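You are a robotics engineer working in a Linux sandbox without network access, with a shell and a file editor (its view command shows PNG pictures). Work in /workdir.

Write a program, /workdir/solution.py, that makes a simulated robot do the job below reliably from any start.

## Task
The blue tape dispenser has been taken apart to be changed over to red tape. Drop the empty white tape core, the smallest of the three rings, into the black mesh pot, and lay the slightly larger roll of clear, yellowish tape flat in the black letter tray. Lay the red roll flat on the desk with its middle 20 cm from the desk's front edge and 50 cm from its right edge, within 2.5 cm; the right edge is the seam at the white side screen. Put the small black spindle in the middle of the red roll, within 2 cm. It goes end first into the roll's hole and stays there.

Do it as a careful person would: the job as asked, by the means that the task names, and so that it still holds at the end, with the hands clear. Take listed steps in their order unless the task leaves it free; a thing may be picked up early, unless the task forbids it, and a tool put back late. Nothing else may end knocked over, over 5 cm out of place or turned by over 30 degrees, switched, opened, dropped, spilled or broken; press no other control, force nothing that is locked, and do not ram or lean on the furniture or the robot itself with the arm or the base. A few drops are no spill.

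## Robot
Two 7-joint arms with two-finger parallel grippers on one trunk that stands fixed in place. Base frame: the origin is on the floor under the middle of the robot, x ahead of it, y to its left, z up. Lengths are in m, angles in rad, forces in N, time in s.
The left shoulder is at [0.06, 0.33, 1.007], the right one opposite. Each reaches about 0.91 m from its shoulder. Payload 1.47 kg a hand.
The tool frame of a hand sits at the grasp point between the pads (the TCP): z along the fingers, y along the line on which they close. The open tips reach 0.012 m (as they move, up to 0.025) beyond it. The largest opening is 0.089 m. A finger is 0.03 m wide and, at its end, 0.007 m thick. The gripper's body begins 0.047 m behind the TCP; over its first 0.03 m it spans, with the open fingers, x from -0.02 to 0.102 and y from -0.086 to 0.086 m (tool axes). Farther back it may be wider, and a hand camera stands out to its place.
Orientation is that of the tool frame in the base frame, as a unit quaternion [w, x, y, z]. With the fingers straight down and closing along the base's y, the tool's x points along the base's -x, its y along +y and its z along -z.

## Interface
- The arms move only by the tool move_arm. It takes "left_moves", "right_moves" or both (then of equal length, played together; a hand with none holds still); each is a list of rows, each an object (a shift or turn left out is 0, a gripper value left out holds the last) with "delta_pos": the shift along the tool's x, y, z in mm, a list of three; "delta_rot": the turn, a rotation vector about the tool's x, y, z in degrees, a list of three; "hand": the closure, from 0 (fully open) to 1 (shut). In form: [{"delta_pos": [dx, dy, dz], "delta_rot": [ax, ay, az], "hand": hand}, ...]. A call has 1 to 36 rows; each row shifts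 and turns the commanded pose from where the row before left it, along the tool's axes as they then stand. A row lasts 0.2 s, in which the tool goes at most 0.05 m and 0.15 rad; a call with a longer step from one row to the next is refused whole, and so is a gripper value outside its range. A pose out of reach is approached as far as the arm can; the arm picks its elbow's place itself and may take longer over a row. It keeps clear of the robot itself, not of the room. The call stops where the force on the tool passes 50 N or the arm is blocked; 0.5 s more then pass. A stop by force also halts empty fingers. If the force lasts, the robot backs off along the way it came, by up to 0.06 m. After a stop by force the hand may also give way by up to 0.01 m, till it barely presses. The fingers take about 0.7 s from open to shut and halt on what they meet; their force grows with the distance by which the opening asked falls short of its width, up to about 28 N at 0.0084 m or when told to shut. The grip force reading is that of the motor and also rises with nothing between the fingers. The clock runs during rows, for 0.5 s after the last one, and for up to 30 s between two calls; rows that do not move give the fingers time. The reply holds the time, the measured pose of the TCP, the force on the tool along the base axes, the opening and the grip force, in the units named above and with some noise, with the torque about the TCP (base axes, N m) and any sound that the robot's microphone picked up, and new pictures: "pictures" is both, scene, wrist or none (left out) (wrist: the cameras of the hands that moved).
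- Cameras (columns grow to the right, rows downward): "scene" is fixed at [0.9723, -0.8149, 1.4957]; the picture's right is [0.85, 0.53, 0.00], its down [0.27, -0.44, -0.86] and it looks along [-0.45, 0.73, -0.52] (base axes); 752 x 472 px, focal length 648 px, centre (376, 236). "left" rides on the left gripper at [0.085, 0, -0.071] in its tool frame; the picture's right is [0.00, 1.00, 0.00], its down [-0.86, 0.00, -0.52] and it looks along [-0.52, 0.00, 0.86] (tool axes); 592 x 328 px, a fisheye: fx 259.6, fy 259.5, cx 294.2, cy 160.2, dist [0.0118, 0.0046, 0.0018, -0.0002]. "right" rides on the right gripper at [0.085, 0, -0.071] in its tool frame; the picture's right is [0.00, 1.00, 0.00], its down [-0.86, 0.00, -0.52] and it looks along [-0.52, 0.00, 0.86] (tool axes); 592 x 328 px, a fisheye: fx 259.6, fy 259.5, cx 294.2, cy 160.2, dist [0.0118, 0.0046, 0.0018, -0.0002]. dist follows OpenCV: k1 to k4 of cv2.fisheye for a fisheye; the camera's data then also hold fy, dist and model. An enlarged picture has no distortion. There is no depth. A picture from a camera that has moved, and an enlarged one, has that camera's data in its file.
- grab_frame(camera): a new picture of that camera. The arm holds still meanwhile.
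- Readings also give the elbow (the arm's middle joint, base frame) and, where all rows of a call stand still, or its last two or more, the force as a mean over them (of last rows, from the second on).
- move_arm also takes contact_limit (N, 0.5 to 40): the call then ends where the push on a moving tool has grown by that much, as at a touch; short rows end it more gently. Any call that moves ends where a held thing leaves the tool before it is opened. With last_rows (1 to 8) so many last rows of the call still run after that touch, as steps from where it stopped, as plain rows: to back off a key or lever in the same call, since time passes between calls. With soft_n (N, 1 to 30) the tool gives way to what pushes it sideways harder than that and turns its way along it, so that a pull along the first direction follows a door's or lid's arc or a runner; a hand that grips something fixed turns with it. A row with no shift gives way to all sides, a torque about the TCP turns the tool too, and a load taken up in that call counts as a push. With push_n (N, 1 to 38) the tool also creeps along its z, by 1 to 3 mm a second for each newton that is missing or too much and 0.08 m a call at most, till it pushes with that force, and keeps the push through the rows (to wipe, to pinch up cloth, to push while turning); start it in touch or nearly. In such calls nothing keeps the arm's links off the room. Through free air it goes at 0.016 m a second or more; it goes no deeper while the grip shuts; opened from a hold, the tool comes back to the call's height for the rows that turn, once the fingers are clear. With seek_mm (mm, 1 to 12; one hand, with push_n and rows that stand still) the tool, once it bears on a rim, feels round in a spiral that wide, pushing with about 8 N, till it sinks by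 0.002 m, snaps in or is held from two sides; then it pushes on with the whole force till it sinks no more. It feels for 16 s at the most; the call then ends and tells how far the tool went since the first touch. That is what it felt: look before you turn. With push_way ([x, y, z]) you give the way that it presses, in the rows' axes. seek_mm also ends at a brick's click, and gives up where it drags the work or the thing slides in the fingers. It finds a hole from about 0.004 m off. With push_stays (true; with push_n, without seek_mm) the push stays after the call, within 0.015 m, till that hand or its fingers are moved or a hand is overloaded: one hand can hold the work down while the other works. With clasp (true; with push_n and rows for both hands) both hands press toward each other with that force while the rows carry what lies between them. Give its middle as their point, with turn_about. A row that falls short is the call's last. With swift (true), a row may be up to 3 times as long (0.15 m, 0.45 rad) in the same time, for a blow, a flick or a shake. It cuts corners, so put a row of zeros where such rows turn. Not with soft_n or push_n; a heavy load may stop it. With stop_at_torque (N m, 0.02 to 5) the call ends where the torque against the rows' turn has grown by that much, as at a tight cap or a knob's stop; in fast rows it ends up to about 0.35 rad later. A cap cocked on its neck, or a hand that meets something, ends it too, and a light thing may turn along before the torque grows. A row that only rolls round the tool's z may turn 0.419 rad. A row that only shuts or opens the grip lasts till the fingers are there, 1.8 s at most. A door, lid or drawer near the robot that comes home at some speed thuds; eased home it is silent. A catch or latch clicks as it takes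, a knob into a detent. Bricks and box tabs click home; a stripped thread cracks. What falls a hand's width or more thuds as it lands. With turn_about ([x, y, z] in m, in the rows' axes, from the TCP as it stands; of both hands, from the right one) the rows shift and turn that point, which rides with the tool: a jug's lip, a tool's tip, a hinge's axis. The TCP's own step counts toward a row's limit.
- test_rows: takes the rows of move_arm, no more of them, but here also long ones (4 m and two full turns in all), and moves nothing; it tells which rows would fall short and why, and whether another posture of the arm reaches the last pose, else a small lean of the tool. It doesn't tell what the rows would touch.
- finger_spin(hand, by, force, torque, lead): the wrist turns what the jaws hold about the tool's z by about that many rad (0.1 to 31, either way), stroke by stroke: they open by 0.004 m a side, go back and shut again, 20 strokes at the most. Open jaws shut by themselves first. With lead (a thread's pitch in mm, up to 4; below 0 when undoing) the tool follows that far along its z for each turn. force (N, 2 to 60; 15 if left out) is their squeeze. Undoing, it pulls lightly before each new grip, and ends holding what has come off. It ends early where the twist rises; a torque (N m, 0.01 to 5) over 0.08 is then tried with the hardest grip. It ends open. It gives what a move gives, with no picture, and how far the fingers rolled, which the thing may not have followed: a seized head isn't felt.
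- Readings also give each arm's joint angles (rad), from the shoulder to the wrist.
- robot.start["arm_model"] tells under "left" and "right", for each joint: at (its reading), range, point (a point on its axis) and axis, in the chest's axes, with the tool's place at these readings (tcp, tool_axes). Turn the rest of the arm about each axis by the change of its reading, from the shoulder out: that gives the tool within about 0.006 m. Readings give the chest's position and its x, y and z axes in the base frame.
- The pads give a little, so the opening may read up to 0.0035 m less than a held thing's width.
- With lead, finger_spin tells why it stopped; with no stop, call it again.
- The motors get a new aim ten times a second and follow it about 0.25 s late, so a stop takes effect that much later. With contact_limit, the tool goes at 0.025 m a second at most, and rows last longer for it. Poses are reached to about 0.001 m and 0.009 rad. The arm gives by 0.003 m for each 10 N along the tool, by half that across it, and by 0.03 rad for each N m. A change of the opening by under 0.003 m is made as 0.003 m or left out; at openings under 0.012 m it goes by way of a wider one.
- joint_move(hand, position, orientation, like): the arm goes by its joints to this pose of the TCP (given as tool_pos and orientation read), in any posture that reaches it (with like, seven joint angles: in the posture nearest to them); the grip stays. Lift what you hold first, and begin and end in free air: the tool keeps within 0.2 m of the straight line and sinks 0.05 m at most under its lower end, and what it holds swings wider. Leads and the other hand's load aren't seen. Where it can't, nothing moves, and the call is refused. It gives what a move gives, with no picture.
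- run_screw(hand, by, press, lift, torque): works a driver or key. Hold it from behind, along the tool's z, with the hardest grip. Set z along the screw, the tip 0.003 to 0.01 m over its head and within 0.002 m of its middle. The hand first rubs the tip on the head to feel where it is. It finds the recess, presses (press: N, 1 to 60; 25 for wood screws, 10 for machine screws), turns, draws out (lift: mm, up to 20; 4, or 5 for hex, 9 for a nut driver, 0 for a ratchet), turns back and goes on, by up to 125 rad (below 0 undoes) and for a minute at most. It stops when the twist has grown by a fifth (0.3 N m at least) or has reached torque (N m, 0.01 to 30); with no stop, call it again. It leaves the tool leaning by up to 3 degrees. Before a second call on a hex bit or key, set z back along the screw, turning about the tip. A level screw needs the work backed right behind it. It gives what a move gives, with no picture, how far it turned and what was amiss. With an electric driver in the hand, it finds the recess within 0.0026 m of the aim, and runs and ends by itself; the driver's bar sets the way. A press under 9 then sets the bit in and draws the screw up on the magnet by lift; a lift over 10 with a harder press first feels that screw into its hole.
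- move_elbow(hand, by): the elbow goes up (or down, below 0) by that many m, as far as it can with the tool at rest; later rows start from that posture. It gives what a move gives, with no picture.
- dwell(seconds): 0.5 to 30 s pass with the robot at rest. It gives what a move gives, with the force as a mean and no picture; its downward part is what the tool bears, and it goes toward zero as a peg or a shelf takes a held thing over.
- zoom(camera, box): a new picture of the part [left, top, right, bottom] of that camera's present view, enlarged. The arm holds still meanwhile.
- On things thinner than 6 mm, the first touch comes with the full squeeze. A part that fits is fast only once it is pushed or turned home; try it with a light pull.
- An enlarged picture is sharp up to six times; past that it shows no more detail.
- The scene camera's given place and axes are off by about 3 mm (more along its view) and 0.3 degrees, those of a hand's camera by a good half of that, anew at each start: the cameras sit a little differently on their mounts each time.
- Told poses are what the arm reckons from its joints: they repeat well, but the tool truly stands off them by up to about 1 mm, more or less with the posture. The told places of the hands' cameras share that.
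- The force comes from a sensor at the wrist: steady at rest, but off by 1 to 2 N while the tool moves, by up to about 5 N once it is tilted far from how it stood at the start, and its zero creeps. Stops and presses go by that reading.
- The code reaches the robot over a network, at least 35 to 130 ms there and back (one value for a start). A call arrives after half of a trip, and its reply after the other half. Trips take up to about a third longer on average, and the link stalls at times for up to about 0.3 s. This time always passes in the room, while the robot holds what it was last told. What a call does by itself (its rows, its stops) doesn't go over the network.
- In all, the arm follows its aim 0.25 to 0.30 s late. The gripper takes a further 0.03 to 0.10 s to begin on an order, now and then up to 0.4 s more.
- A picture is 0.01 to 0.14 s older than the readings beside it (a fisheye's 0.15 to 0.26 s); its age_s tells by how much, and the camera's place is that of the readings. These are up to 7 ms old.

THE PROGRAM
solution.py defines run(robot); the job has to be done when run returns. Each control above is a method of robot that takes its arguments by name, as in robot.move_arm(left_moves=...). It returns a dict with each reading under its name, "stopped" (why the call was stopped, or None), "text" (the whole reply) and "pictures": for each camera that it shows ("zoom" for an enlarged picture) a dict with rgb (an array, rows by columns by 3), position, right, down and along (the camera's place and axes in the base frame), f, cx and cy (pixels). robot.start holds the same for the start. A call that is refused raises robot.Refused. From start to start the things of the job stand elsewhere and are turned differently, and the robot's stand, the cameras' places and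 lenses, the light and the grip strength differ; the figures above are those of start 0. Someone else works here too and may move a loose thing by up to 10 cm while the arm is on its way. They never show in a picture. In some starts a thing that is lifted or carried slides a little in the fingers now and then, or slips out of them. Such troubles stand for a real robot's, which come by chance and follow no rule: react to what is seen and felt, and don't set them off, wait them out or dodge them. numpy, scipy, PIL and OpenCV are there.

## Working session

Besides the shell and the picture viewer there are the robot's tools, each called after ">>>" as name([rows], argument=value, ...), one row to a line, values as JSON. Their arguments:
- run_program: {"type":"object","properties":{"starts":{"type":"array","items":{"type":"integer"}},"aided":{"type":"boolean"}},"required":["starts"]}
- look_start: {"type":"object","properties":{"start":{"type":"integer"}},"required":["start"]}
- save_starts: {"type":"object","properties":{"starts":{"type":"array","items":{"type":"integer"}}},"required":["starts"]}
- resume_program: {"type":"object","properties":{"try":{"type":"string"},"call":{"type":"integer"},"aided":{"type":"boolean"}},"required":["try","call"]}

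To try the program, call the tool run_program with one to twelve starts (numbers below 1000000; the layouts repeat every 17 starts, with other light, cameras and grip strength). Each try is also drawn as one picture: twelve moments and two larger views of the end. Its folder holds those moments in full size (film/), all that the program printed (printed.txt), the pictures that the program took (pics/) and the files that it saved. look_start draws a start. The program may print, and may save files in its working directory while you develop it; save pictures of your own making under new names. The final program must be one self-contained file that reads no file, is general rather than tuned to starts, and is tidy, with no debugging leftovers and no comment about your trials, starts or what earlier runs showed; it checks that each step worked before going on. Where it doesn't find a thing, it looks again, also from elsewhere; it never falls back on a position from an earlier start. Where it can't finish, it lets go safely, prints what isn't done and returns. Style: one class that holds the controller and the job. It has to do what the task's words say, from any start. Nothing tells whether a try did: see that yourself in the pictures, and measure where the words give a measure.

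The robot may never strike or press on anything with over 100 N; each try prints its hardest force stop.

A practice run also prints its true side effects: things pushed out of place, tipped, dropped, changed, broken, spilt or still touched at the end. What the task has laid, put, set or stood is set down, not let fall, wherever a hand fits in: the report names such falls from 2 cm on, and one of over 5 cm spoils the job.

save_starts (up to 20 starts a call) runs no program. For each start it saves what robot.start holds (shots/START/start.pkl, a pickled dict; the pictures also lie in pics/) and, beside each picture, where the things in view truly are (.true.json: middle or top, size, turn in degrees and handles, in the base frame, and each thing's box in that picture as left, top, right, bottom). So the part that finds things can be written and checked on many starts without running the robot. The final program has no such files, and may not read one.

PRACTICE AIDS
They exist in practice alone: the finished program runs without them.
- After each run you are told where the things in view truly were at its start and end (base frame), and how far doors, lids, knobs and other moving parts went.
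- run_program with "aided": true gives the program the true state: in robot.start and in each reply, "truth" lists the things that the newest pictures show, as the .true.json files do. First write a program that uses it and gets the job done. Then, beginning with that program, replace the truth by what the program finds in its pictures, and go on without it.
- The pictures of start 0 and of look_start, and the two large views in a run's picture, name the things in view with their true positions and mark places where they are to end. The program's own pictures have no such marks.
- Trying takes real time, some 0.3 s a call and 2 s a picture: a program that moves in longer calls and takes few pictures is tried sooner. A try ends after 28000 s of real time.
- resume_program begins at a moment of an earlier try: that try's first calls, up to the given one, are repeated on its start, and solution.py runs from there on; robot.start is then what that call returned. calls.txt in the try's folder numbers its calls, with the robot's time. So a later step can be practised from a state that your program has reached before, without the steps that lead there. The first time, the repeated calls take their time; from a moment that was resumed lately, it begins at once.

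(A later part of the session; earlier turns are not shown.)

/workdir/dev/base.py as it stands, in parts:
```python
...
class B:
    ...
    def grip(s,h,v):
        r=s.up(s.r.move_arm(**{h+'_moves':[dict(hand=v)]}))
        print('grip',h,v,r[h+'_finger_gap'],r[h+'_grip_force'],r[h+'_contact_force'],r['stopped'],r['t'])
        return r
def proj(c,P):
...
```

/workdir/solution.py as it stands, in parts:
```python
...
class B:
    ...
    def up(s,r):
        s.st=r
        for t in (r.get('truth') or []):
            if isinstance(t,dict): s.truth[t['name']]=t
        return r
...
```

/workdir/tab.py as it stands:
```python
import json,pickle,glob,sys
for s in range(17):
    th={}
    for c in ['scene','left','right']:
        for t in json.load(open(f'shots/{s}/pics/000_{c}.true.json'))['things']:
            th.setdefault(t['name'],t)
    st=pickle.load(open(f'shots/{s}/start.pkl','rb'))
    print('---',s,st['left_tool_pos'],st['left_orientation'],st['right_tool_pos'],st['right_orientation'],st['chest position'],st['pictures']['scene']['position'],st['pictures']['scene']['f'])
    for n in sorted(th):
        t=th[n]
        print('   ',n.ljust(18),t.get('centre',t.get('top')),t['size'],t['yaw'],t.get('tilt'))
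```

>>> run_program(starts=[0])

```text
start 0: the program ran to its end; ended at 22 s after 25 calls; force stops 0; side effects: none; picture: runs/004_start0/film.png
truly, at the start (base frame, m): empty tape core middle [0.672, -0.045, 0.756], turned -118.0 degrees; pen pot middle [0.558, 0.278, 0.799], turned -166.0 degrees; clear tape roll middle [0.801, -0.072, 0.756], turned -90.0 degrees; letter tray middle [0.6, -0.261, 0.782], turned 177.0 degrees; red marking tape middle [0.426, 0.13, 0.756], turned 118.0 degrees; middle desk top [0.69, 0.08, 0.75], turned -90.0 degrees; tape spindle middle [0.512, 0.033, 0.765], turned 94.0 degrees
truly, at the end (base frame, m): empty tape core middle [0.672, -0.045, 0.756], turned -118.0 degrees; pen pot middle [0.558, 0.278, 0.799], turned -166.0 degrees; clear tape roll middle [0.801, -0.072, 0.756], turned -90.0 degrees; letter tray middle [0.6, -0.261, 0.782], turned 177.0 degrees; red marking tape middle [0.426, 0.13, 0.756], turned 118.0 degrees; middle desk top [0.69, 0.08, 0.75], turned -90.0 degrees; tape spindle middle [0.512, 0.033, 0.765], turned 94.0 degrees; tape dispenser middle [0.812, 0.087, 0.776], turned -90.0 degrees; eraser middle [0.54, 0.48, 0.756], turned -90.0 degrees
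go left [0.3 0.5 1.1] err [-0.9 -0.2 -0.4] rot 0.16 stop None F [-0.3, -0.3, -0.2] gap 0.0889 0.1 q [0.915, -1.173, -0.702, 2.128, -0.703, 1.974, -2.864] t 2.8
2.0400118709086765 0.5574546399593011
go right [ 0.62 -0.12  0.95] err [ 0.3 -0.3  0.5] rot 0.11 stop None F [-0.4, -0.5, -0.5] gap 0.0889 0.0 q [0.771, 0.487, -0.281, 1.534, -0.457, 1.208, -1.337] t 5.7
grip right 0 0.0889 0.0 [-0.4, -0.3, -0.6] None 6.5
grip right 0.25 0.0668 0.0 [-0.4, -0.4, -0.7] None 8.1
grip right 0.45 0.0489 0.3 [-0.4, -0.4, -0.7] None 9.4
grip right 0.6 0.0359 0.1 [-0.5, -0.4, -0.7] None 10.7
grip right 0.72 0.0247 0.0 [-0.5, -0.4, -0.8] None 12.1
grip right 1.0 0.0 22.6 [-0.6, -0.4, -0.9] None 13.6
grip right 0.45 0.0484 0.1 [-0.4, -0.4, -0.8] None 15.2
go right [ 0.62 -0.12  0.95] err [-0.2 -0.3  0.6] rot 0.15 stop None F [-0.5, 0.1, -0.7] gap 0.0484 0.1 q [0.962, 0.518, -0.527, 1.552, -0.332, 1.164, 0.162] t 18.4
go right [ 0.62 -0.12  0.95] err [-0.3  0.2 -0.1] rot 0.22 stop None F [-0.2, -0.1, -0.9] gap 0.0484 0.1 q [1.171, 0.609, -0.819, 1.557, -0.141, 1.134, 1.614] t 21.8
```

```bash
cd /workdir && cat > dev/gv.py <<'E'
import pickle,sys,cv2,numpy as np
sys.path.insert(0,'dev')
from base import *
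out=pickle.load(open('runs/004_start0/grip.pkl','rb'))
ims=[]
for tag,p,R,gap,z in out:
    if tag in('front0.00','front0.45','front0.72','side'):
        S=2600
        a=np.arange(-0.13,0.13,1/S); zz=np.arange(-0.2,0.04,1/S)
        A,Z=np.meshgrid(a,zz)
        ax=R[:,0] if tag=='side' else R[:,1]
        uv=proj(z,p+A[...,None]*ax+Z[...,None]*R[:,2]).astype(np.float32)
        im=cv2.remap(z['rgb'],uv[...,0],uv[...,1],cv2.INTER_LINEAR)
        im=(255*(im/255.)**0.6).astype(np.uint8).copy()
        for v in np.arange(-0.12,0.13,0.02):
            x=int((v+0.13)*S); im[::4,x]=(255,255,0); cv2.putText(im,'%d'%round(v*1000),(x,12),0,0.4,(255,0,0))
        for v in np.arange(-0.18,0.04,0.02):
            y=int((v+0.2)*S); im[y,::4]=(255,255,0); cv2.putText(im,'%d'%round(v*1000),(0,y),0,0.4,(255,0,0))
        ims.append(im)
cv2.imwrite('/tmp/a.png',np.vstack([np.hstack(ims[:2]),np.hstack(ims[2:])])[...,::-1])
w=[cv2.resize(z['rgb'],(400,400)) for tag,p,R,gap,z in out if tag.startswith('wrist')]
cv2.imwrite('/tmp/b.png',np.vstack([np.hstack(w[:3]),np.hstack(w[3:])])[...,::-1])
E
python3 dev/gv.py
```

```text
(no output)
```

View /tmp/a.png

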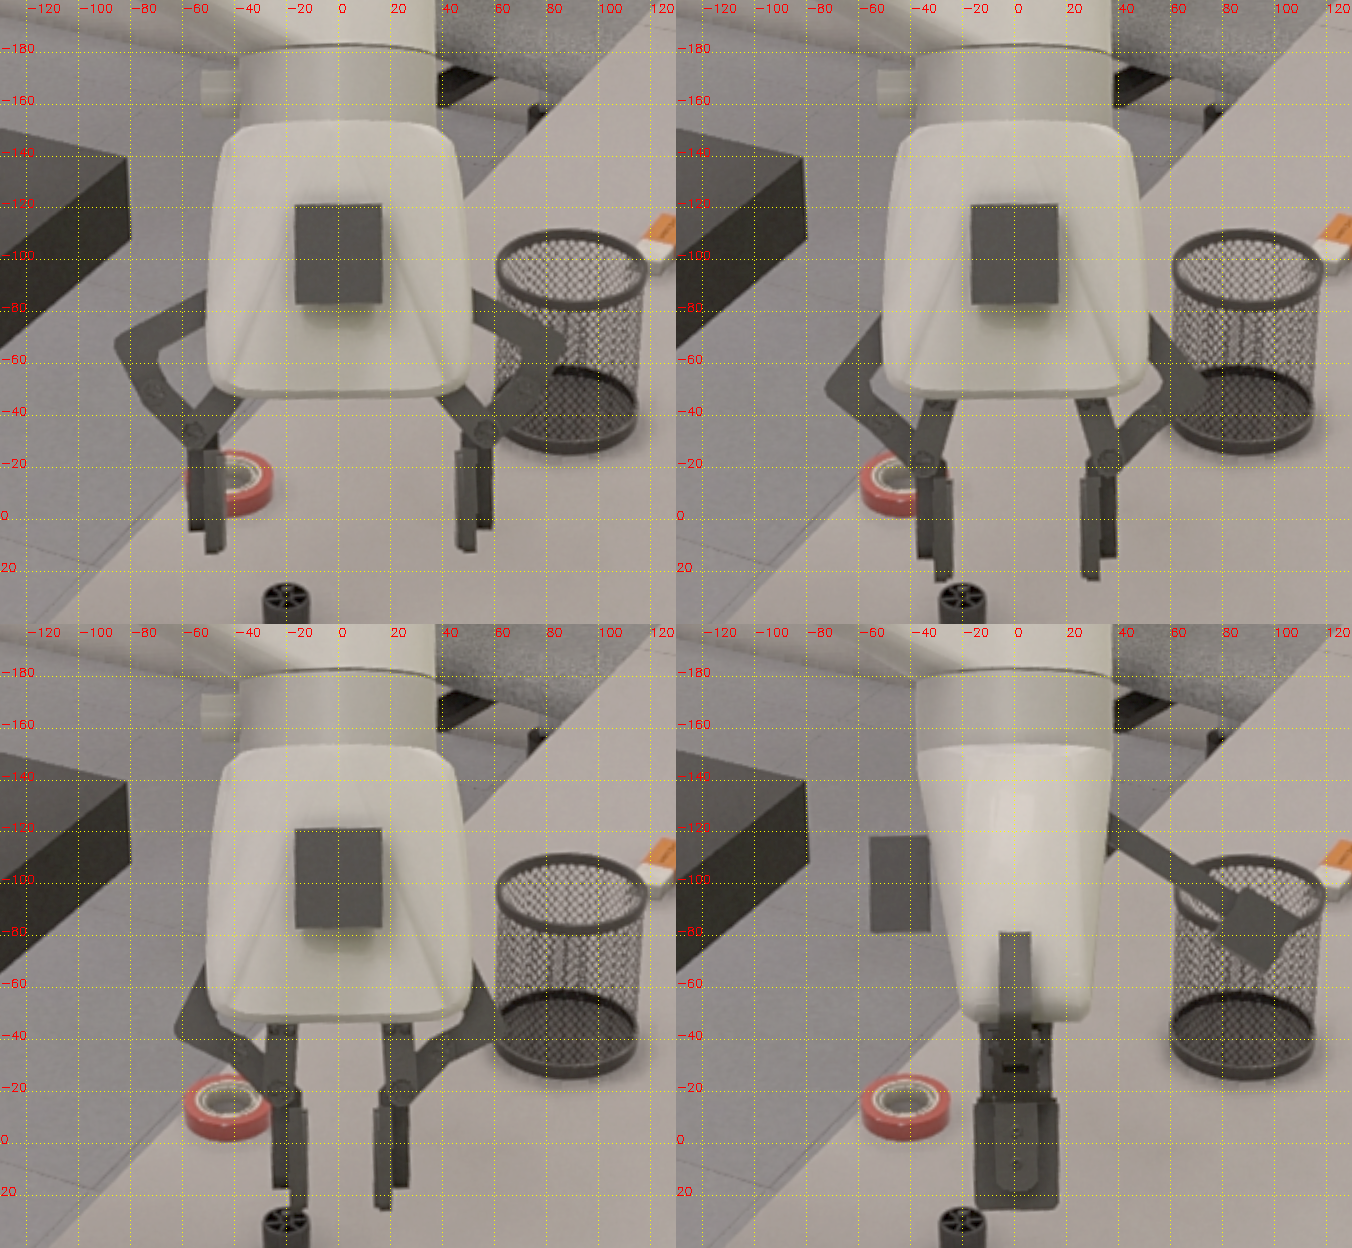

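View /tmp/b.png

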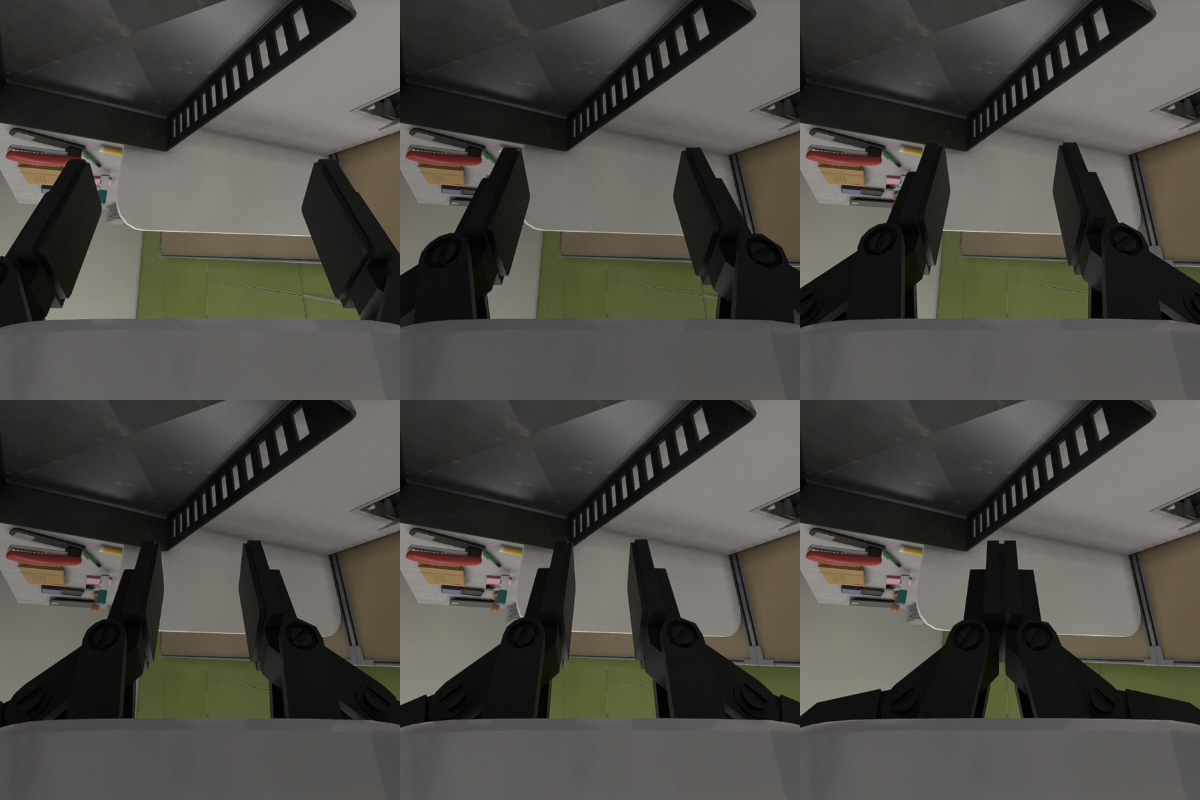

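```bash
cd /workdir
cat > dev/util.py <<'E'
import json,cv2,numpy as np,sys
sys.path.insert(0,'/workdir/dev')
from base import *
def load(f):
    c=json.load(open(f.replace('.png','.json')))
    c={k:(np.array(v) if isinstance(v,list) else v) for k,v in c.items()}
    c['rgb']=cv2.imread(f)[...,::-1].copy()
    return c
def ortho(c,x0,x1,y0,y1,z,res):
    X,Y=np.meshgrid(np.arange(x0,x1,res),np.arange(y0,y1,res),indexing='ij')
    P=np.stack([X,Y,np.full_like(X,z)],-1)
    uv=proj(c,P).astype(np.float32)
    return cv2.remap(c['rgb'],uv[...,0],uv[...,1],cv2.INTER_LINEAR)
def save(f,im): cv2.imwrite(f,im[...,::-1] if im.ndim==3 else im)
E
cat > /tmp/m.py <<'E'
import sys; sys.path.insert(0,'/workdir/dev')
from util import *
from scipy.optimize import minimize
from scipy.ndimage import map_coordinates
d='runs/003_start0/pics/'
th=np.linspace(0,2*np.pi,180,endpoint=False)
def prof(c,p,rs,ch=1):
    P=np.array(p)+np.stack([np.outer(rs,np.cos(th)),np.outer(rs,np.sin(th)),np.zeros((len(rs),len(th)))],-1)
    uv=proj(c,P)
    return map_coordinates(c['rgb'][...,ch].astype(float),[uv[...,1],uv[...,0]],order=1)
import matplotlib
E
python3 -c "import matplotlib; print(matplotlib.__version__)"; python3 -c "import mujoco" ; sed -i '$d' /tmp/m.py; cat >> /tmp/m.py <<'E'
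for f,p in [('001',[.672,-.045]),('002',[.801,-.072]),('003',[.426,.13]),('008',[.426,.13]),('012',[.672,-.045]),('017',[.801,-.072])]:
    c=load(d+f+'_zoom.png')
    rs=np.arange(0.0115,0.019,0.0001)
    best=None
    for dx in np.arange(-.008,.0081,.0007):
        for dy in np.arange(-.008,.0081,.0007):
            m=prof(c,[p[0]+dx,p[1]+dy,0.762],np.array([.013,.015,.017])).mean(1); s=m[0]+m[2]-2*m[1]
            if best is None or s>best[0]: best=(s,p[0]+dx,p[1]+dy)
    r=minimize(lambda q:-np.sum(np.diff(prof(c,[q[0],q[1],0.762],rs).mean(1))**2),best[1:],method='Nelder-Mead',options=dict(xatol=1e-6,initial_simplex=np.array(best[1:])+np.array([[0,0],[3e-4,0],[0,3e-4]])))
    rs=np.arange(0.011,0.026,0.00005)
    m=prof(c,[*r.x,0.762],rs).mean(1); g=np.gradient(m)
    pk=[(round(rs[i]*1000,2),int(g[i]*10)) for i in range(3,len(g)-3) if abs(g[i])==np.abs(g[max(0,i-6):i+7]).max() and abs(g[i])>0.5]
    print(f,np.round(r.x,4),[(float(a),b) for a,b in pk])
c=load(d+'010_zoom.png'); a=(255*(c['rgb'][170:420,180:430]/255.)**0.5).astype(np.uint8)
c=load(d+'004_zoom.png'); b=(255*(c['rgb'][140:360,280:500]/255.)**0.5).astype(np.uint8)
save('/tmp/a.png',np.hstack([cv2.resize(a,(600,600),interpolation=cv2.INTER_CUBIC),cv2.resize(b,(600,600),interpolation=cv2.INTER_CUBIC)]))
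E
python3 /tmp/m.py
```

```text
001 [ 0.6736 -0.0434] [(11.8, 18), (12.65, -11), (13.75, 7), (14.8, -17), (16.25, 59), (17.25, -42)]
002 [ 0.8032 -0.0712] [(12.95, 82), (13.65, -95), (15.25, 29), (17.3, 5), (18.2, -8), (20.65, -6)]
003 [0.4275 0.1315] [(11.35, 10), (12.45, -7), (14.15, 9), (15.2, -11), (16.2, 54), (17.35, -71), (23.85, 16)]
008 [0.4248 0.1306] [(12.9, 119), (13.6, -149), (15.6, 56), (17.8, -53), (23.15, -11), (24.15, 39)]
012 [ 0.6712 -0.0443] [(12.9, 104), (13.6, -139), (15.6, 52), (17.85, -23)]
017 [ 0.8008 -0.074 ] [(11.45, 8), (12.9, 113), (13.55, -124), (16.3, 83), (17.25, -79), (20.0, -7), (20.9, -21)]Traceback (most recent call last):
  File "<string>", line 1, in <module>
    import matplotlib; print(matplotlib.__version__)
    ^^^^^^^^^^^^^^^^^
ModuleNotFoundError: No module named 'matplotlib'
```

View /tmp/a.png

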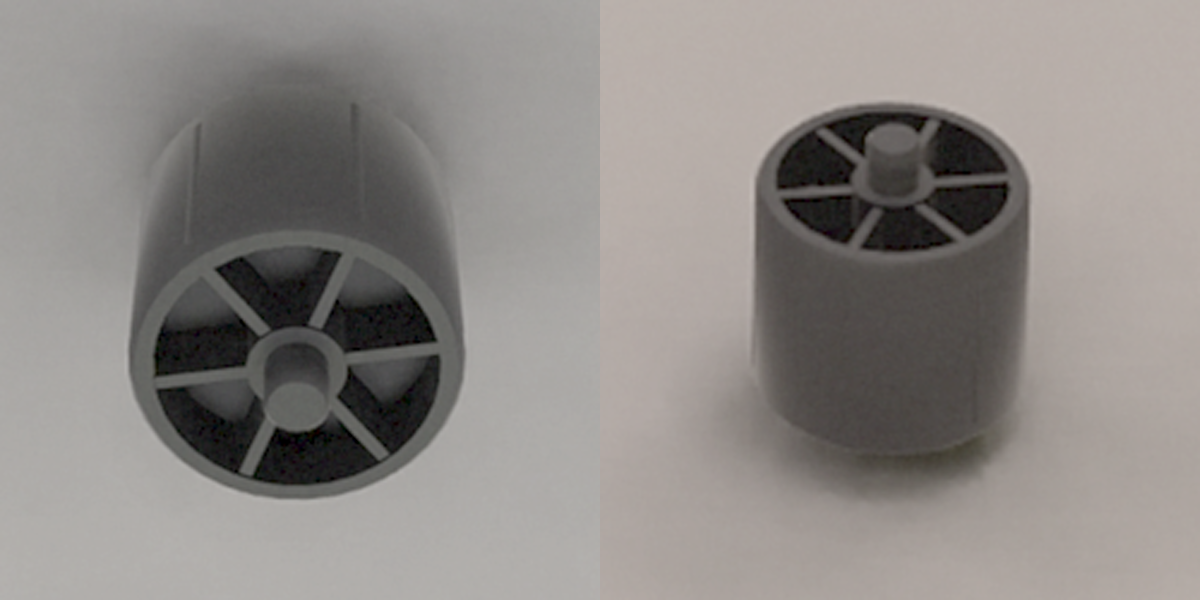

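```bash
cd /workdir
cat > dev/v0.py <<'E'
import numpy as np, cv2, json
from scipy.spatial.transform import Rotation
DESK=0.75
UP=np.array([0,0,1.])
SHOULDER={'left':np.array([.06,.33,1.007]),'right':np.array([.06,-.33,1.007])}
WIDTH={'core':.0345,'clear':.042,'red':.047,'spindle':.0245}
NAMES={'core':'empty tape core','clear':'clear tape roll','red':'red marking tape','spindle':'tape spindle','pot':'pen pot','tray':'letter tray','dispenser':'tape dispenser','eraser':'eraser','desk':'middle desk'}
def wrap(a): return (a+np.pi)%(2*np.pi)-np.pi
class J:
    def __init__(s,robot):
        s.robot=robot; s.state=dict(robot.start); s.T={}; s.note(robot.start); s.log=[]
    def note(s,r):
        for t in r.get('truth') or []: s.T[t['name']]=t
    def tr(s,n): return np.array(s.T[NAMES[n]].get('centre',s.T[NAMES[n]].get('top')))
    def call(s,name,**kw):
        r=getattr(s.robot,name)(**kw); s.state.update(r); s.note(r); return r
    @staticmethod
    def axes(h,l):
        out=np.array([np.cos(h),np.sin(h),0]); x=out*np.cos(l)+UP*np.sin(l); z=out*np.sin(l)-UP*np.cos(l)
        return np.column_stack([x,np.cross(z,x),z])
    def frame(s,hand):
        w,x,y,z=s.state[hand+'_orientation']
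        return np.array(s.state[hand+'_tool_pos']),Rotation.from_quat([x,y,z,w]).as_matrix()
    @staticmethod
    def bearing(hand,p):
        d=p[:2]-SHOULDER[hand][:2]; return np.arctan2(d[1],d[0])
    def pose(s,hand):
        p,R=s.frame(hand); h=np.arctan2(R[0,1],-R[1,1])
        about=s.bearing(hand,p)+s.state[hand+'_joint angles'][6]*(1 if hand=='left' else -1)
        return np.array([*p,about+wrap(h-about),np.arctan2(R[2,0],-R[2,2])])
    def rows(s,hand,poses,step):
        p,R=s.frame(hand); a=s.pose(hand); rows=[]
        for b in poses:
            b=np.array(b,float); az=s.bearing(hand,b); b[3]=az+wrap(b[3]-az)
            n=int(max(np.linalg.norm(b[:3]-a[:3])/step,np.linalg.norm(b[3:]-a[3:])/0.13))+1
            for i in range(1,n+1):
                c=a+(b-a)*i/n; Q=s.axes(*c[3:])
                rows.append({'delta_pos':(R.T@(c[:3]-p)*1000).tolist(),'delta_rot':Rotation.from_matrix(R.T@Q).as_rotvec(degrees=True).tolist()})
                p,R=c[:3],Q
            a=b
        return rows
    def move(s,hand,*poses,step=0.04,**kw):
        rows=s.rows(hand,poses,step)+[{}]*2
        for i in range(0,len(rows),36):
            r=s.call('move_arm',**{hand+'_moves':[dict(x) or {'delta_pos':[0,0,0]} for x in rows[i:i+36]]},**kw)
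            if r['stopped']: break
        e=s.pose(hand)-poses[-1]; e[3]=wrap(e[3])
        if r['stopped'] or np.abs(e[:3]).max()>0.0015 or np.abs(e[3:]).max()>0.02:
            print('  move',hand,np.round(poses[-1],3),'err',np.round(e*1000,1),r['stopped'],r[hand+'_contact_force'],r[hand+'_joint angles'])
        return r['stopped']
    def jaws(s,hand,gap):
        r=s.call('move_arm',**{hand+'_moves':[{'hand':float(np.clip(1-gap/0.089,0,1))}]})
        return r[hand+'_finger_gap']
    @staticmethod
    def project(c,P):
        d=np.asarray(P,float)-c['position']
        x,y,z=d@c['right'],d@c['down'],d@c['along']
        if c.get('model')=='fisheye':
            r=np.hypot(x,y); th=np.arctan2(r,z); k=c['dist']
            td=th*(1+k[0]*th**2+k[1]*th**4+k[2]*th**6+k[3]*th**8)/np.maximum(r,1e-9)
            return np.stack([c['cx']+c['f']*x*td,c['cy']+c['fy']*y*td],-1)
        return np.stack([c['cx']+c['f']*x/z,c['cy']+c['f']*y/z],-1)
    def lens(s,hand):
        c=dict(s.robot.start['pictures'][hand])
        if hand!='scene':
            w,x,y,z=s.robot.start[hand+'_orientation']; R0=Rotation.from_quat([x,y,z,w]).as_matrix(); p,R=s.frame(hand)
            c['position']=p+R@R0.T@(c['position']-s.robot.start[hand+'_tool_pos'])
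            for k in('right','down','along'): c[k]=R@R0.T@c[k]
        return c
    def keep(s,tag,c,hand):
        n=len(s.log)
        d={k:(v.tolist() if isinstance(v,np.ndarray) else v) for k,v in c.items() if k!='rgb'}
        d.update(tag=tag,hand=hand,truth={k:s.T[v] for k,v in NAMES.items() if v in s.T})
        if hand!='scene': d.update(tool=s.frame(hand)[0].tolist(),R=s.frame(hand)[1].tolist(),gap=s.state[hand+'_finger_gap'])
        s.log.append(d); json.dump(s.log,open('log.json','w'))
    def zoom(s,cam,P,span,tag):
        c=s.lens(cam); u,v=s.project(c,P); H,W=c['rgb'].shape[:2]
        half=max(c['f']*np.arctan(span/2/np.linalg.norm(P-c['position'])),W/12)
        hv=half*0.5
        box=[max(0,u-half),max(0,v-hv),min(W,u+half),min(H,v+hv)]
        if box[2]-box[0]<10 or box[3]-box[1]<10: return
        z=s.call('zoom',camera=cam,box=[int(b) for b in box])['pictures']['zoom']; s.keep(tag,z,cam); return z
    def grab(s,cam,tag):
        z=s.call('grab_frame',camera=cam)['pictures'][cam]; s.keep(tag,z,cam); return z
    @staticmethod
    def tip(g): return np.sqrt(.055**2-(g/2-.009)**2)-.030
    def parts(s,g):
        t=s.tip(g); h=g/2; ey=np.interp(g,[0,.025,.049,.089],[.055,.063,.074,.087]); ez=np.interp(g,[0,.025,.049,.089],[-.038,-.042,-.049,-.066])
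        out=[]
        for m in(-1,1):
            out+=[(-.016,.016,m*h,m*(h+.007),t-.039,t),(-.008,.008,m*h,m*(h+.014),t-.04,t-.008),(-.014,.014,m*(h+.002),m*(h+.018),-.05,t-.038),
                  (-.007,.007,m*(h+.015),m*(h+.018+ey)/2,-.06,(t-.04+ez)/2+.008),(-.007,.007,m*.05,m*ey,ez-.02,ez+.012)]
        return out+[(-.024,.03,-.052,.052,-.09,-.047),(-.04,.04,-.052,.052,-.15,-.09),(-.057,-.03,-.018,.018,-.12,-.08),(.075,.11,-.022,.022,-.1,-.066),(.03,.08,-.012,.012,-.12,-.09),(-.045,.045,-.045,.045,-.3,-.15)]
    def cloud(s,g):
        pts=[]
        for b in s.parts(g):
            ax=[np.linspace(b[i],b[i+1],int(abs(b[i+1]-b[i])/(.008 if b[5]>-.08 else .02))+2) for i in(0,2,4)]
            G=np.stack(np.meshgrid(*ax,indexing='ij'),-1); m=np.ones(G.shape[:3],bool); m[1:-1,:,:-1]=False
            pts.append(G[m])
        return np.vstack(pts)
    def obstacles(s,skip):
        o=[]
        for n in NAMES:
            if n in skip or n=='desk' or NAMES[n] not in s.T: continue
            t=s.T[NAMES[n]]; c=t['centre']; z=t['size']
            if n in('tray','dispenser','eraser'): o.append((c[0],c[1],np.radians(t['yaw']),z[0]/2,z[1]/2,0,DESK+z[2],n=='tray'))
            else: o.append((c[0],c[1],0,0,0,z[0]/2,DESK+z[2],False))
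        return o
    @staticmethod
    def clearance(P,obs):
        best=1.
        for x,y,a,hx,hy,r,top,hollow in obs:
            dx,dy=P[:,0]-x,P[:,1]-y
            u=np.abs(dx*np.cos(a)+dy*np.sin(a))-hx; v=np.abs(dy*np.cos(a)-dx*np.sin(a))-hy
            d=np.hypot(np.maximum(u,0),np.maximum(v,0))+np.minimum(np.maximum(u,v),0)-r
            if hollow: d=np.abs(d+.002)-.005
            dz=P[:,2]-top
            best=min(best,(np.hypot(np.maximum(d,0),np.maximum(dz,0))+np.minimum(np.maximum(d,dz),0)).min())
        return best
    def stretch(s,hand,pose):
        z=s.axes(*pose[3:])[:,2]; d=pose[:3]-.247*z-SHOULDER[hand]; a=d@z
        return np.hypot(a,np.sqrt(d@d-a*a)-.076)
    def hold_pose(s,xy,low,width,h,l):
        R=s.axes(h,l); side=-1 if l>=0 else 1
        inset=min(.016*np.cos(l),max(.006,.0035/max(np.tan(abs(l)),1e-3)))
        corner=np.array([xy[0]+side*inset*np.cos(h),xy[1]+side*inset*np.sin(h),low])
        return np.array([*(corner-R@[side*.016,0,s.tip(width)]),h,l])
    def options(s,hand,xy,low,width,gap,obs,l):
        C=np.vstack([s.cloud(gap),s.cloud(width)]); out=[]; az=s.bearing(hand,xy)
        for spin in np.radians(np.arange(-140,141,10)):
            p=s.hold_pose(xy,low,width,az+spin,l)
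            if max(s.stretch(hand,p),s.stretch(hand,p+[0,0,.1,0,0]))>.635: continue
            c=s.clearance(p[:3]+C@s.axes(*p[3:]).T,obs)
            out.append((min(c,.015)*100+min(c,.04)*5-.1*abs(spin),c,p))
        return max(out,key=lambda o:o[0]) if out else None
    def plan(s,n,dest,low0,low1,skip):
        best=None; w=WIDTH[n]
        for hand in SHOULDER:
            for l in np.radians([0,8,16,24,32,40]):
                a=s.options(hand,s.tr(n),low0,w,w+.018,s.obstacles([n]),l)
                b=s.options(hand,dest,low1,w,w+.012,s.obstacles([n]+skip),l)
                if a and b:
                    sc=a[0]+b[0]-1.5*l-s.stretch(hand,a[2])-s.stretch(hand,b[2])
                    if best is None or sc>best[0]: best=(sc,hand,a,b)
        print(n,best[1],'lean',round(np.degrees(best[2][2][4])),'clr',round(best[2][1],3),round(best[3][1],3))
        return best[1],best[2][2],best[3][2]
    def park(s,hand):
        m=1 if hand=='left' else -1; p=s.pose(hand); up=p.copy(); up[2]=max(p[2],.98)
        s.move(hand,up,np.array([.36,m*.52,1.08,0,.3]))
    def station(s,hand,xy,height,lean=.38):
        R=s.axes(0,lean)
        s.move(hand,np.array([*(np.array([*xy,DESK+height])-R@[.085,0,-.071]),0,lean]))
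    def survey(s):
        s.park('left'); s.park('right'); s.grab('scene','scene')
        for hand,st in(('left',[(.48,.5),(.76,.5),(.76,.2),(.48,.2)]),('right',[(.48,-.4),(.76,-.4),(.76,-.1),(.48,-.1)])):
            for xy in st:
                s.station(hand,xy,.38); s.grab(hand,'wide'); s.zoom(hand,np.array([*xy,DESK]),.42,'tile')
            s.park(hand)
    def carry(s,n,dest,low0,low1,skip=()):
        hand,a,b=s.plan(n,dest,low0,low1,list(skip)); w=WIDTH[n]
        s.park('left' if hand=='right' else 'right')
        hi=lambda p,z:np.array([p[0],p[1],z,p[3],p[4]])
        for k in range(3):
            s.move(hand,hi(s.pose(hand),max(.91,s.pose(hand)[2])),hi(a,.91)); old=s.tr(n)
            s.jaws(hand,w+.018)
            s.zoom(hand,old,.2,'hover '+n)
            s.move(hand,a+[0,0,.035,0,0]); s.zoom(hand,old,.09,'near '+n)
            if np.linalg.norm(s.tr(n)-old)<.002 and (k or np.linalg.norm(s.hold_pose(old,low0,w,*a[3:])-a)<.002): break
            print('MOVED',n,old,s.tr(n)); s.move(hand,hi(a,.91)); hand,a,b=s.plan(n,dest,low0,low1,list(skip))
        s.move(hand,a,step=.005,contact_limit=5); s.zoom(hand,s.tr(n),.08,'at '+n)
        g=s.jaws(hand,0); st=s.state
        s.zoom(hand,s.tr(n),.08,'shut '+n)
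        print('  gap',g,st[hand+'_grip_force'],st[hand+'_contact_force'],s.T[NAMES[n]]['centre'],s.T[NAMES[n]]['tilt'])
        off=s.axes(*a[3:]).T@(s.tr(n)-a[:3])
        top=max(.9,b[2]+.02)
        s.move(hand,hi(a,top),hi(b,top),step=.025)
        s.move(hand,b+[0,0,.02,0,0],step=.025)
        p,R=s.frame(hand); s.zoom(hand,p+R@off,.1,'held '+n)
        print('  held',st[hand+'_finger_gap'],np.round((R.T@(s.tr(n)-p)-off)*1000,1),s.T[NAMES[n]]['tilt'])
        if n=='core': s.move(hand,b,step=.01)
        else:
            s.move(hand,b+[0,0,.005,0,0],step=.005,contact_limit=3) or s.move(hand,b-[0,0,.006,0,0],step=.001,contact_limit=3)
        s.jaws(hand,w+.012); s.move(hand,hi(b,.93),step=.02)
        s.zoom(hand,np.array([*dest[:2],DESK+.01]),.15,'done '+n)
        print('  end',s.T[NAMES[n]]['centre'],s.T[NAMES[n]]['tilt'],np.round(dest,3))
        s.jaws(hand,.089)
    def run(s):
        s.survey()
        s.carry('core',s.tr('pot'),DESK+.0015,DESK+.098,['pot'])
        s.carry('clear',s.tr('tray'),DESK+.0015,DESK+.0035)
        s.carry('red',s.tr('desk')+[-.09,-.04,0],DESK+.0015,DESK+.0015)
        s.carry('spindle',s.tr('red'),DESK+.0135,DESK+.0135,['red'])
        s.park('left'); s.park('right'); s.grab('scene','scene end')
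        s.zoom('scene',s.tr('red'),.1,'scene red')
def run(robot): J(robot).run()
E
cp dev/v0.py solution.py
```

```text
(no output)
```

>>> run_program(starts=[0], aided=true)

```text
start 0: the program ran to its end; ended at 161 s after 108 calls; force stops 0; side effects: none; picture: runs/005_start0/film.png
truly, at the start (base frame, m): empty tape core middle [0.672, -0.045, 0.756], turned -118.0 degrees; pen pot middle [0.558, 0.278, 0.799], turned -166.0 degrees; clear tape roll middle [0.801, -0.072, 0.756], turned -90.0 degrees; letter tray middle [0.6, -0.261, 0.782], turned 177.0 degrees; red marking tape middle [0.426, 0.13, 0.756], turned 118.0 degrees; middle desk top [0.69, 0.08, 0.75], turned -90.0 degrees; tape spindle middle [0.512, 0.033, 0.765], turned 94.0 degrees
truly, at the end (base frame, m): empty tape core middle [0.558, 0.279, 0.76], turned -33.0 degrees; pen pot middle [0.558, 0.278, 0.799], turned -166.0 degrees; clear tape roll middle [0.6, -0.261, 0.76], turned -92.0 degrees; letter tray middle [0.6, -0.261, 0.782], turned 177.0 degrees; red marking tape middle [0.601, 0.038, 0.756], turned 118.0 degrees; middle desk top [0.69, 0.08, 0.75], turned -90.0 degrees; tape spindle middle [0.601, 0.038, 0.77], turned 89.0 degrees; stapler arm middle [0.531, -0.651, 0.791], turned to -0.0 degrees (shut 0.0, open 9.0); eraser middle [0.54, 0.48, 0.756], turned -90.0 degrees; stapler middle [0.53, -0.65, 0.766], turned -20.0 degrees
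truly, parts that move: stapler arm turns from 0 (shut) to 9 (open) degrees: -0 at the start, -0 to -0 on the way, -0 at the end; front right aerial turns from 0 (shut) to -75 (open) degrees: -16.2 at the start, -16.2 to -16.2 on the way, -16.2 at the end; pairing button slides from 0 (shut) to 2 (open) mm: -0 at the start, -0 to -0 on the way, -0 at the end; wi-fi button slides from 0 (shut) to 2 (open) mm: -0 at the start, -0 to -0 on the way, -0 at the end; router power button slides from 0 (shut) to 2 (open) mm: -0 at the start, -0 to -0 on the way, -0 at the end; right aerial turns from 0 (shut) to -75 (open) degrees: -5.1 at the start, -5.1 to -5.1 on the way, -5.1 at the end; tape end slides from 0 (shut) to 90 (open) mm: 0 at the start, 0 to 0 on the way, 0 at the end; cable flap turns from 0 (shut) to 100 (open) degrees: 27 at the start, 27 to 27 on the way, 27 at the end
core left lean 8 clr 0.027 0.164
  gap 0.0343 28.3 [0.2, -0.4, 0.4] [0.672, -0.045, 0.756] 0
  held 0.0343 [0.  0.2 1. ] 0
  end [0.558, 0.279, 0.76] 0 [0.558 0.278 0.799]
clear right lean 24 clr 0.015 0.035
  move right [ 0.798 -0.072  0.91   0.161  0.419] err [-1.1  1.2 -1.5  0.2 -2. ] None [0.7, -0.3, -0.5] [0.595, 0.963, -0.464, 0.981, 0.38, 0.857, 0.042]
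  gap 0.0421 27.9 [0.8, -0.1, -0.2] [0.801, -0.072, 0.756] 0
  held 0.0421 [-0.3 -0.4  0.3] 1
  move right [ 0.597 -0.261  0.776  0.127  0.419] err [ 0.1  0.2  8.9  0.9 -1.2] stopped in row 7 (right hand): the force on the tool changed by as much as was asked; the commanded pose now lies on the row's line, as far along as the tool got [0.6, 0.1, -0.1] [0.48, 0.415, -0.258, 2.276, 0.719, 0.065, -0.574]
  end [0.6, -0.261, 0.76] 0 [ 0.6   -0.261  0.782]
red left lean 0 clr 0.062 0.046
  gap 0.046 27.5 [-0.1, 0.0, 0.0] [0.426, 0.13, 0.756] 0
  held 0.046 [-0.5  0.7  0.1] 0
  move left [ 0.6    0.04   0.769 -0.493  0.   ] err [ 0.3 -0.6  6.3  5.8 -5.3] stopped in row 10 (left hand): the force on the tool changed by as much as was asked; the commanded pose now lies on the row's line, as far along as the tool got [-0.2, 0.1, 0.6] [0.731, 0.742, -0.298, 1.58, 0.267, 0.864, -0.155]
  end [0.6, 0.039, 0.756] 0 [0.6  0.04 0.75]
spindle left lean 0 clr 0.04 0.06
  gap 0.0237 27.9 [-0.2, 0.1, 0.1] [0.512, 0.033, 0.765] 1
  held 0.0237 [-0.2  0.1  0.3] 1
  move left [ 0.6    0.039  0.782 -0.494  0.   ] err [ 0.5 -0.4 10.7 -1.  -1.4] stopped in row 4 (left hand): the force on the tool changed by as much as was asked; the commanded pose now lies on the row's line, as far along as the tool got [-0.1, 0.1, 0.5] [0.73, 0.709, -0.293, 1.576, 0.246, 0.894, -0.148]
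  end [0.601, 0.038, 0.77] 1 [0.6   0.039 0.756]
  move left [0.36 0.52 1.08 0.   0.3 ] err [ 0.8 -0.6  1.6 -0.3 -2.9] None [-0.2, 0.6, -0.2] [0.3, -0.859, -0.653, 2.325, -0.428, 1.269, -0.166]
```

```bash
cd /workdir && cat >> dev/util.py <<'E'
import glob
def runpics(d):
    log=json.load(open(d+'/log.json')); fs=[f for f in sorted(glob.glob(d+'/pics/*.png'),key=lambda f:int(f.split('/')[-1].split('_')[0])) if not f.split('/')[-1].startswith('000')]
    assert len(fs)==len(log),(len(fs),len(log))
    for l,f in zip(log,fs): l['file']=f
    return log
def cam(l):
    c={k:(np.array(v) if isinstance(v,list) else v) for k,v in l.items()}
    c['rgb']=cv2.imread(l['file'])[...,::-1].copy(); return c
def sheet(ims,cols,size,f='/tmp/a.png',labels=None):
    rows=(len(ims)+cols-1)//cols; out=np.zeros((rows*size[1],cols*size[0],3),np.uint8)
    for i,a in enumerate(ims):
        if a.ndim==2: a=np.dstack([a]*3)
        a=cv2.resize(a,size,interpolation=cv2.INTER_AREA)
        if labels: cv2.putText(a,str(labels[i]),(3,14),0,0.45,(255,255,0))
        out[i//cols*size[1]:(i//cols+1)*size[1],i%cols*size[0]:(i%cols+1)*size[0]]=a
    save(f,out)
E
python3 - <<'E'
import sys; sys.path.insert(0,'dev')
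from util import *
L=runpics('runs/005_start0')
z=[l for l in L if l['tag']=='tile']
sheet([cam(l)['rgb'] for l in z],4,(400,400),'/tmp/a.png')
z=[l for l in L if l['tag'].split()[0] in('hover','near','at','shut','held','done')]
sheet([cam(l)['rgb'] for l in z],6,(270,270),'/tmp/b.png',[l['tag'] for l in z])
E
```

```text
(no output)
```

View /tmp/a.png

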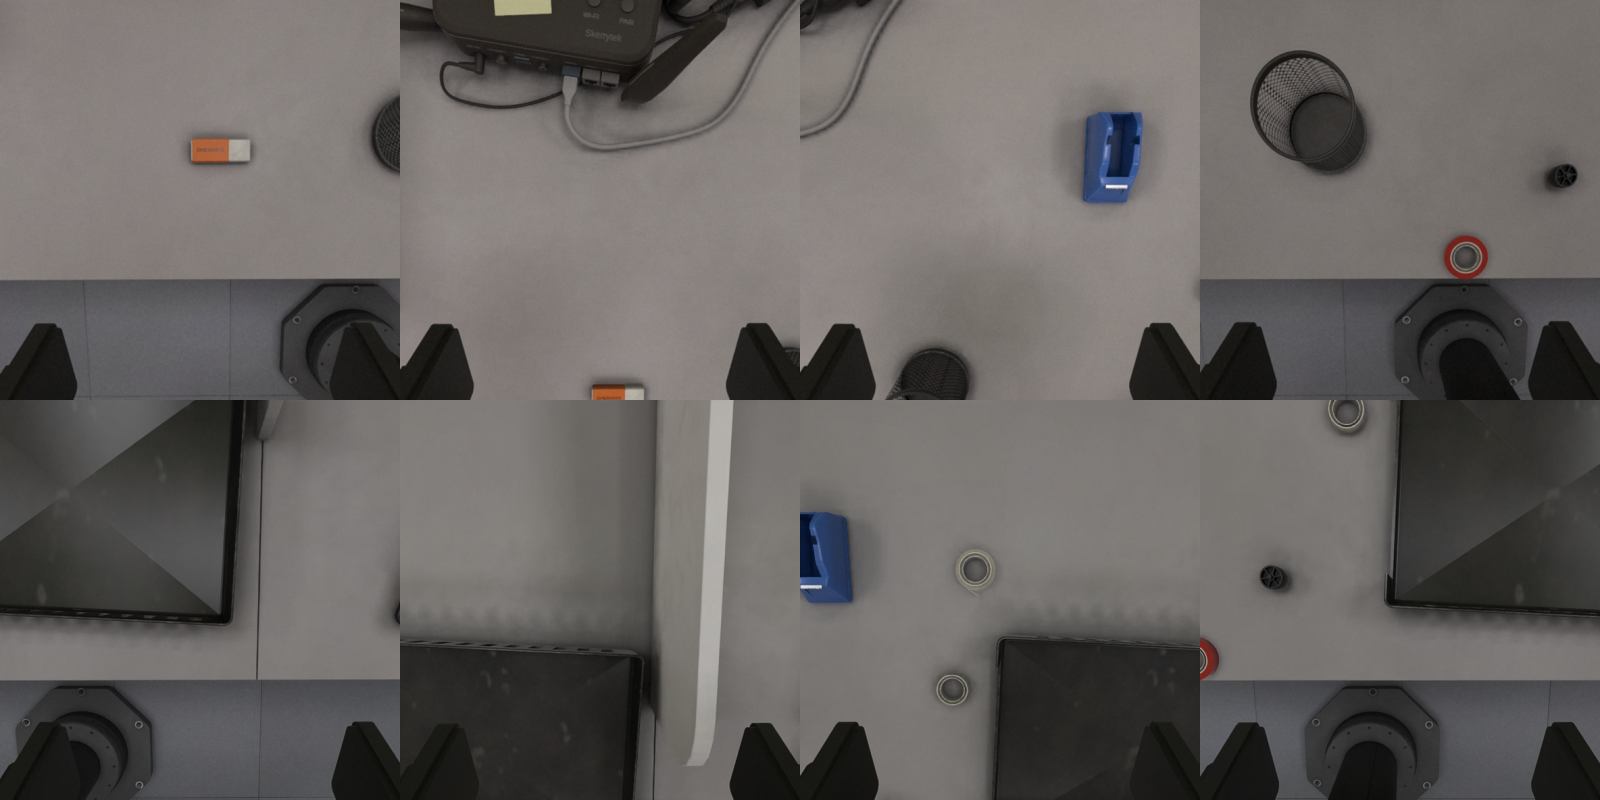

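View /tmp/b.png

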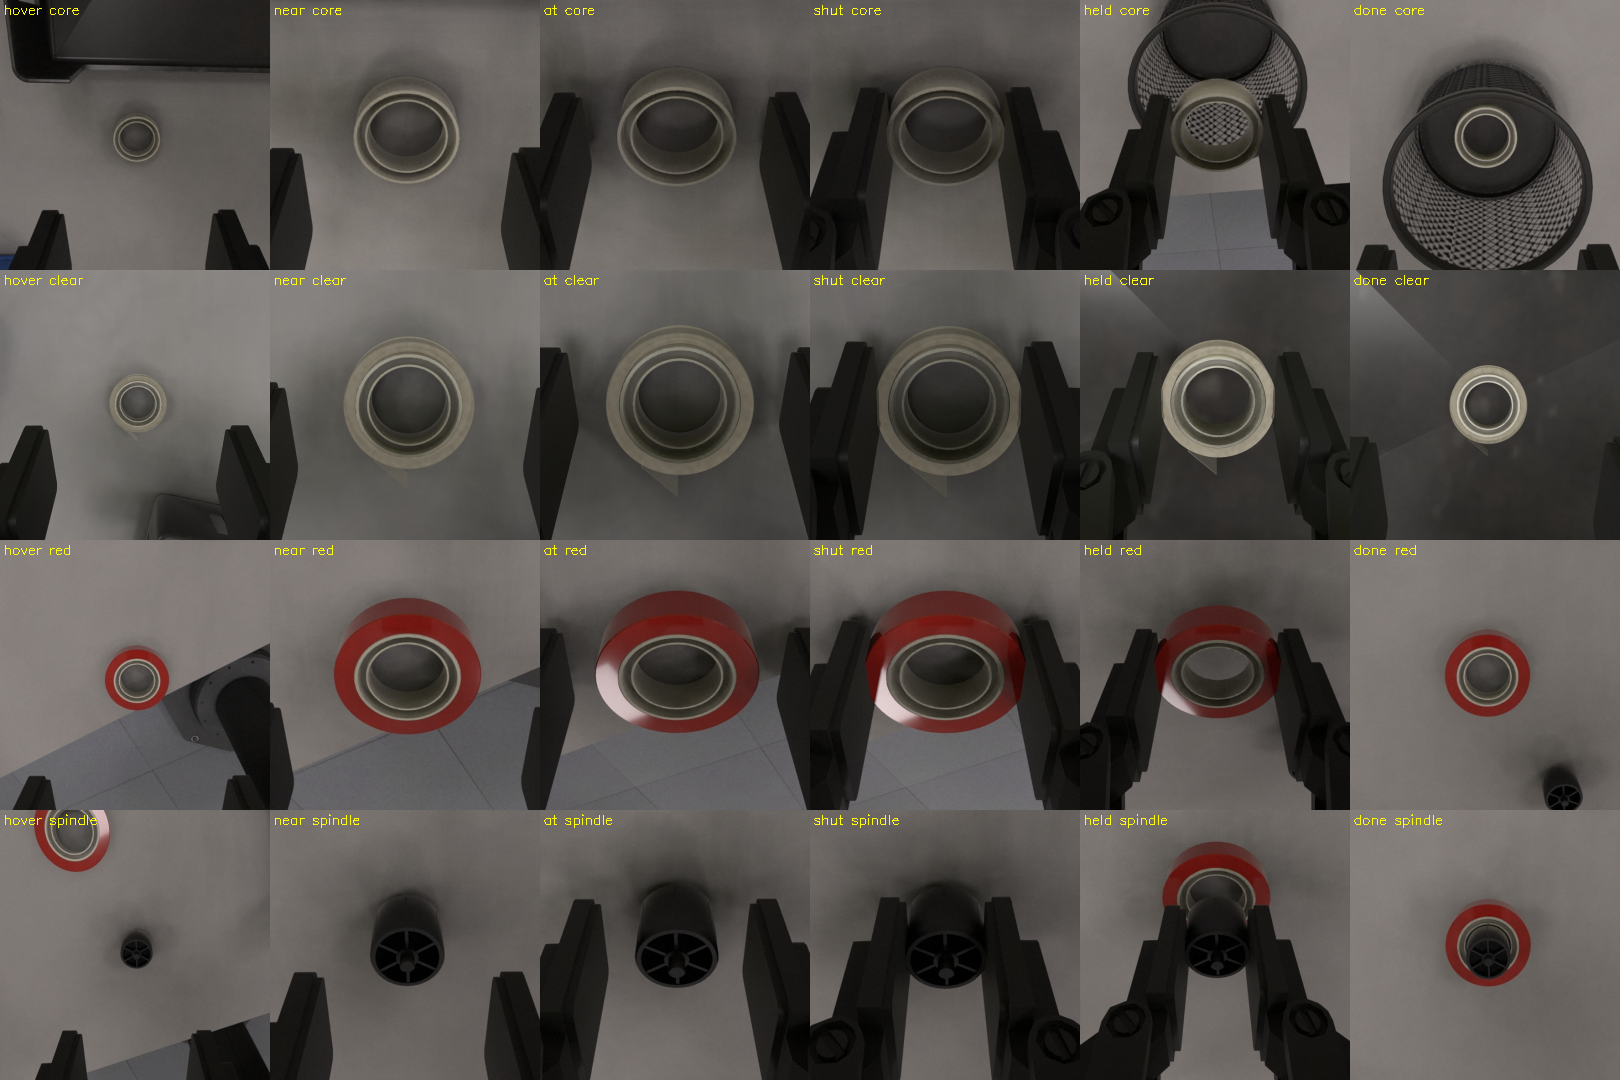

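```bash
cd /workdir && tail -22 runs/005_start0/calls.txt | tr '\n' ';'; sed '$d' dev/v0.py > solution.py; cat >> solution.py <<'E'
def run(robot):
    s=J.__new__(J); s.robot=robot; s.state=dict(robot.start); s.T={}; s.note(robot.start); s.log=[]
    h='left'; print(s.pose(h))
    def step(d):
        r=s.call('move_arm',left_moves=[{'delta_pos':d},{'delta_pos':[0,0,0]},{'delta_pos':[0,0,0]}])
        print(r['left_tool_pos'],r['left_contact_force'],r['left_finger_gap'],r['stopped'] or '',[l for l in r['text'].split('\n') if 'sound' in l or 'click' in l])
        return r
    step([0,0,10])
    for i in range(18):
        r=step([0,0,1])
        if r['left_contact_force'][2]>30: break
    s.jaws(h,.036); step([0,0,-40])
E
```

```text
87 134.0 s move_arm;88 135.2 s move_arm;89 135.4 s zoom;90 137.1 s move_arm;91 137.2 s zoom;92 139.9 s move_arm;93 140.0 s zoom;94 141.3 s move_arm;95 141.4 s zoom;96 144.3 s move_arm;97 146.2 s move_arm;98 146.3 s zoom;99 148.2 s move_arm;100 149.7 s move_arm;101 150.8 s move_arm;102 153.2 s move_arm;103 153.3 s zoom;104 154.7 s move_arm;105 158.9 s move_arm;106 160.4 s move_arm;107 160.5 s grab_frame;108 160.7 s zoom;
```

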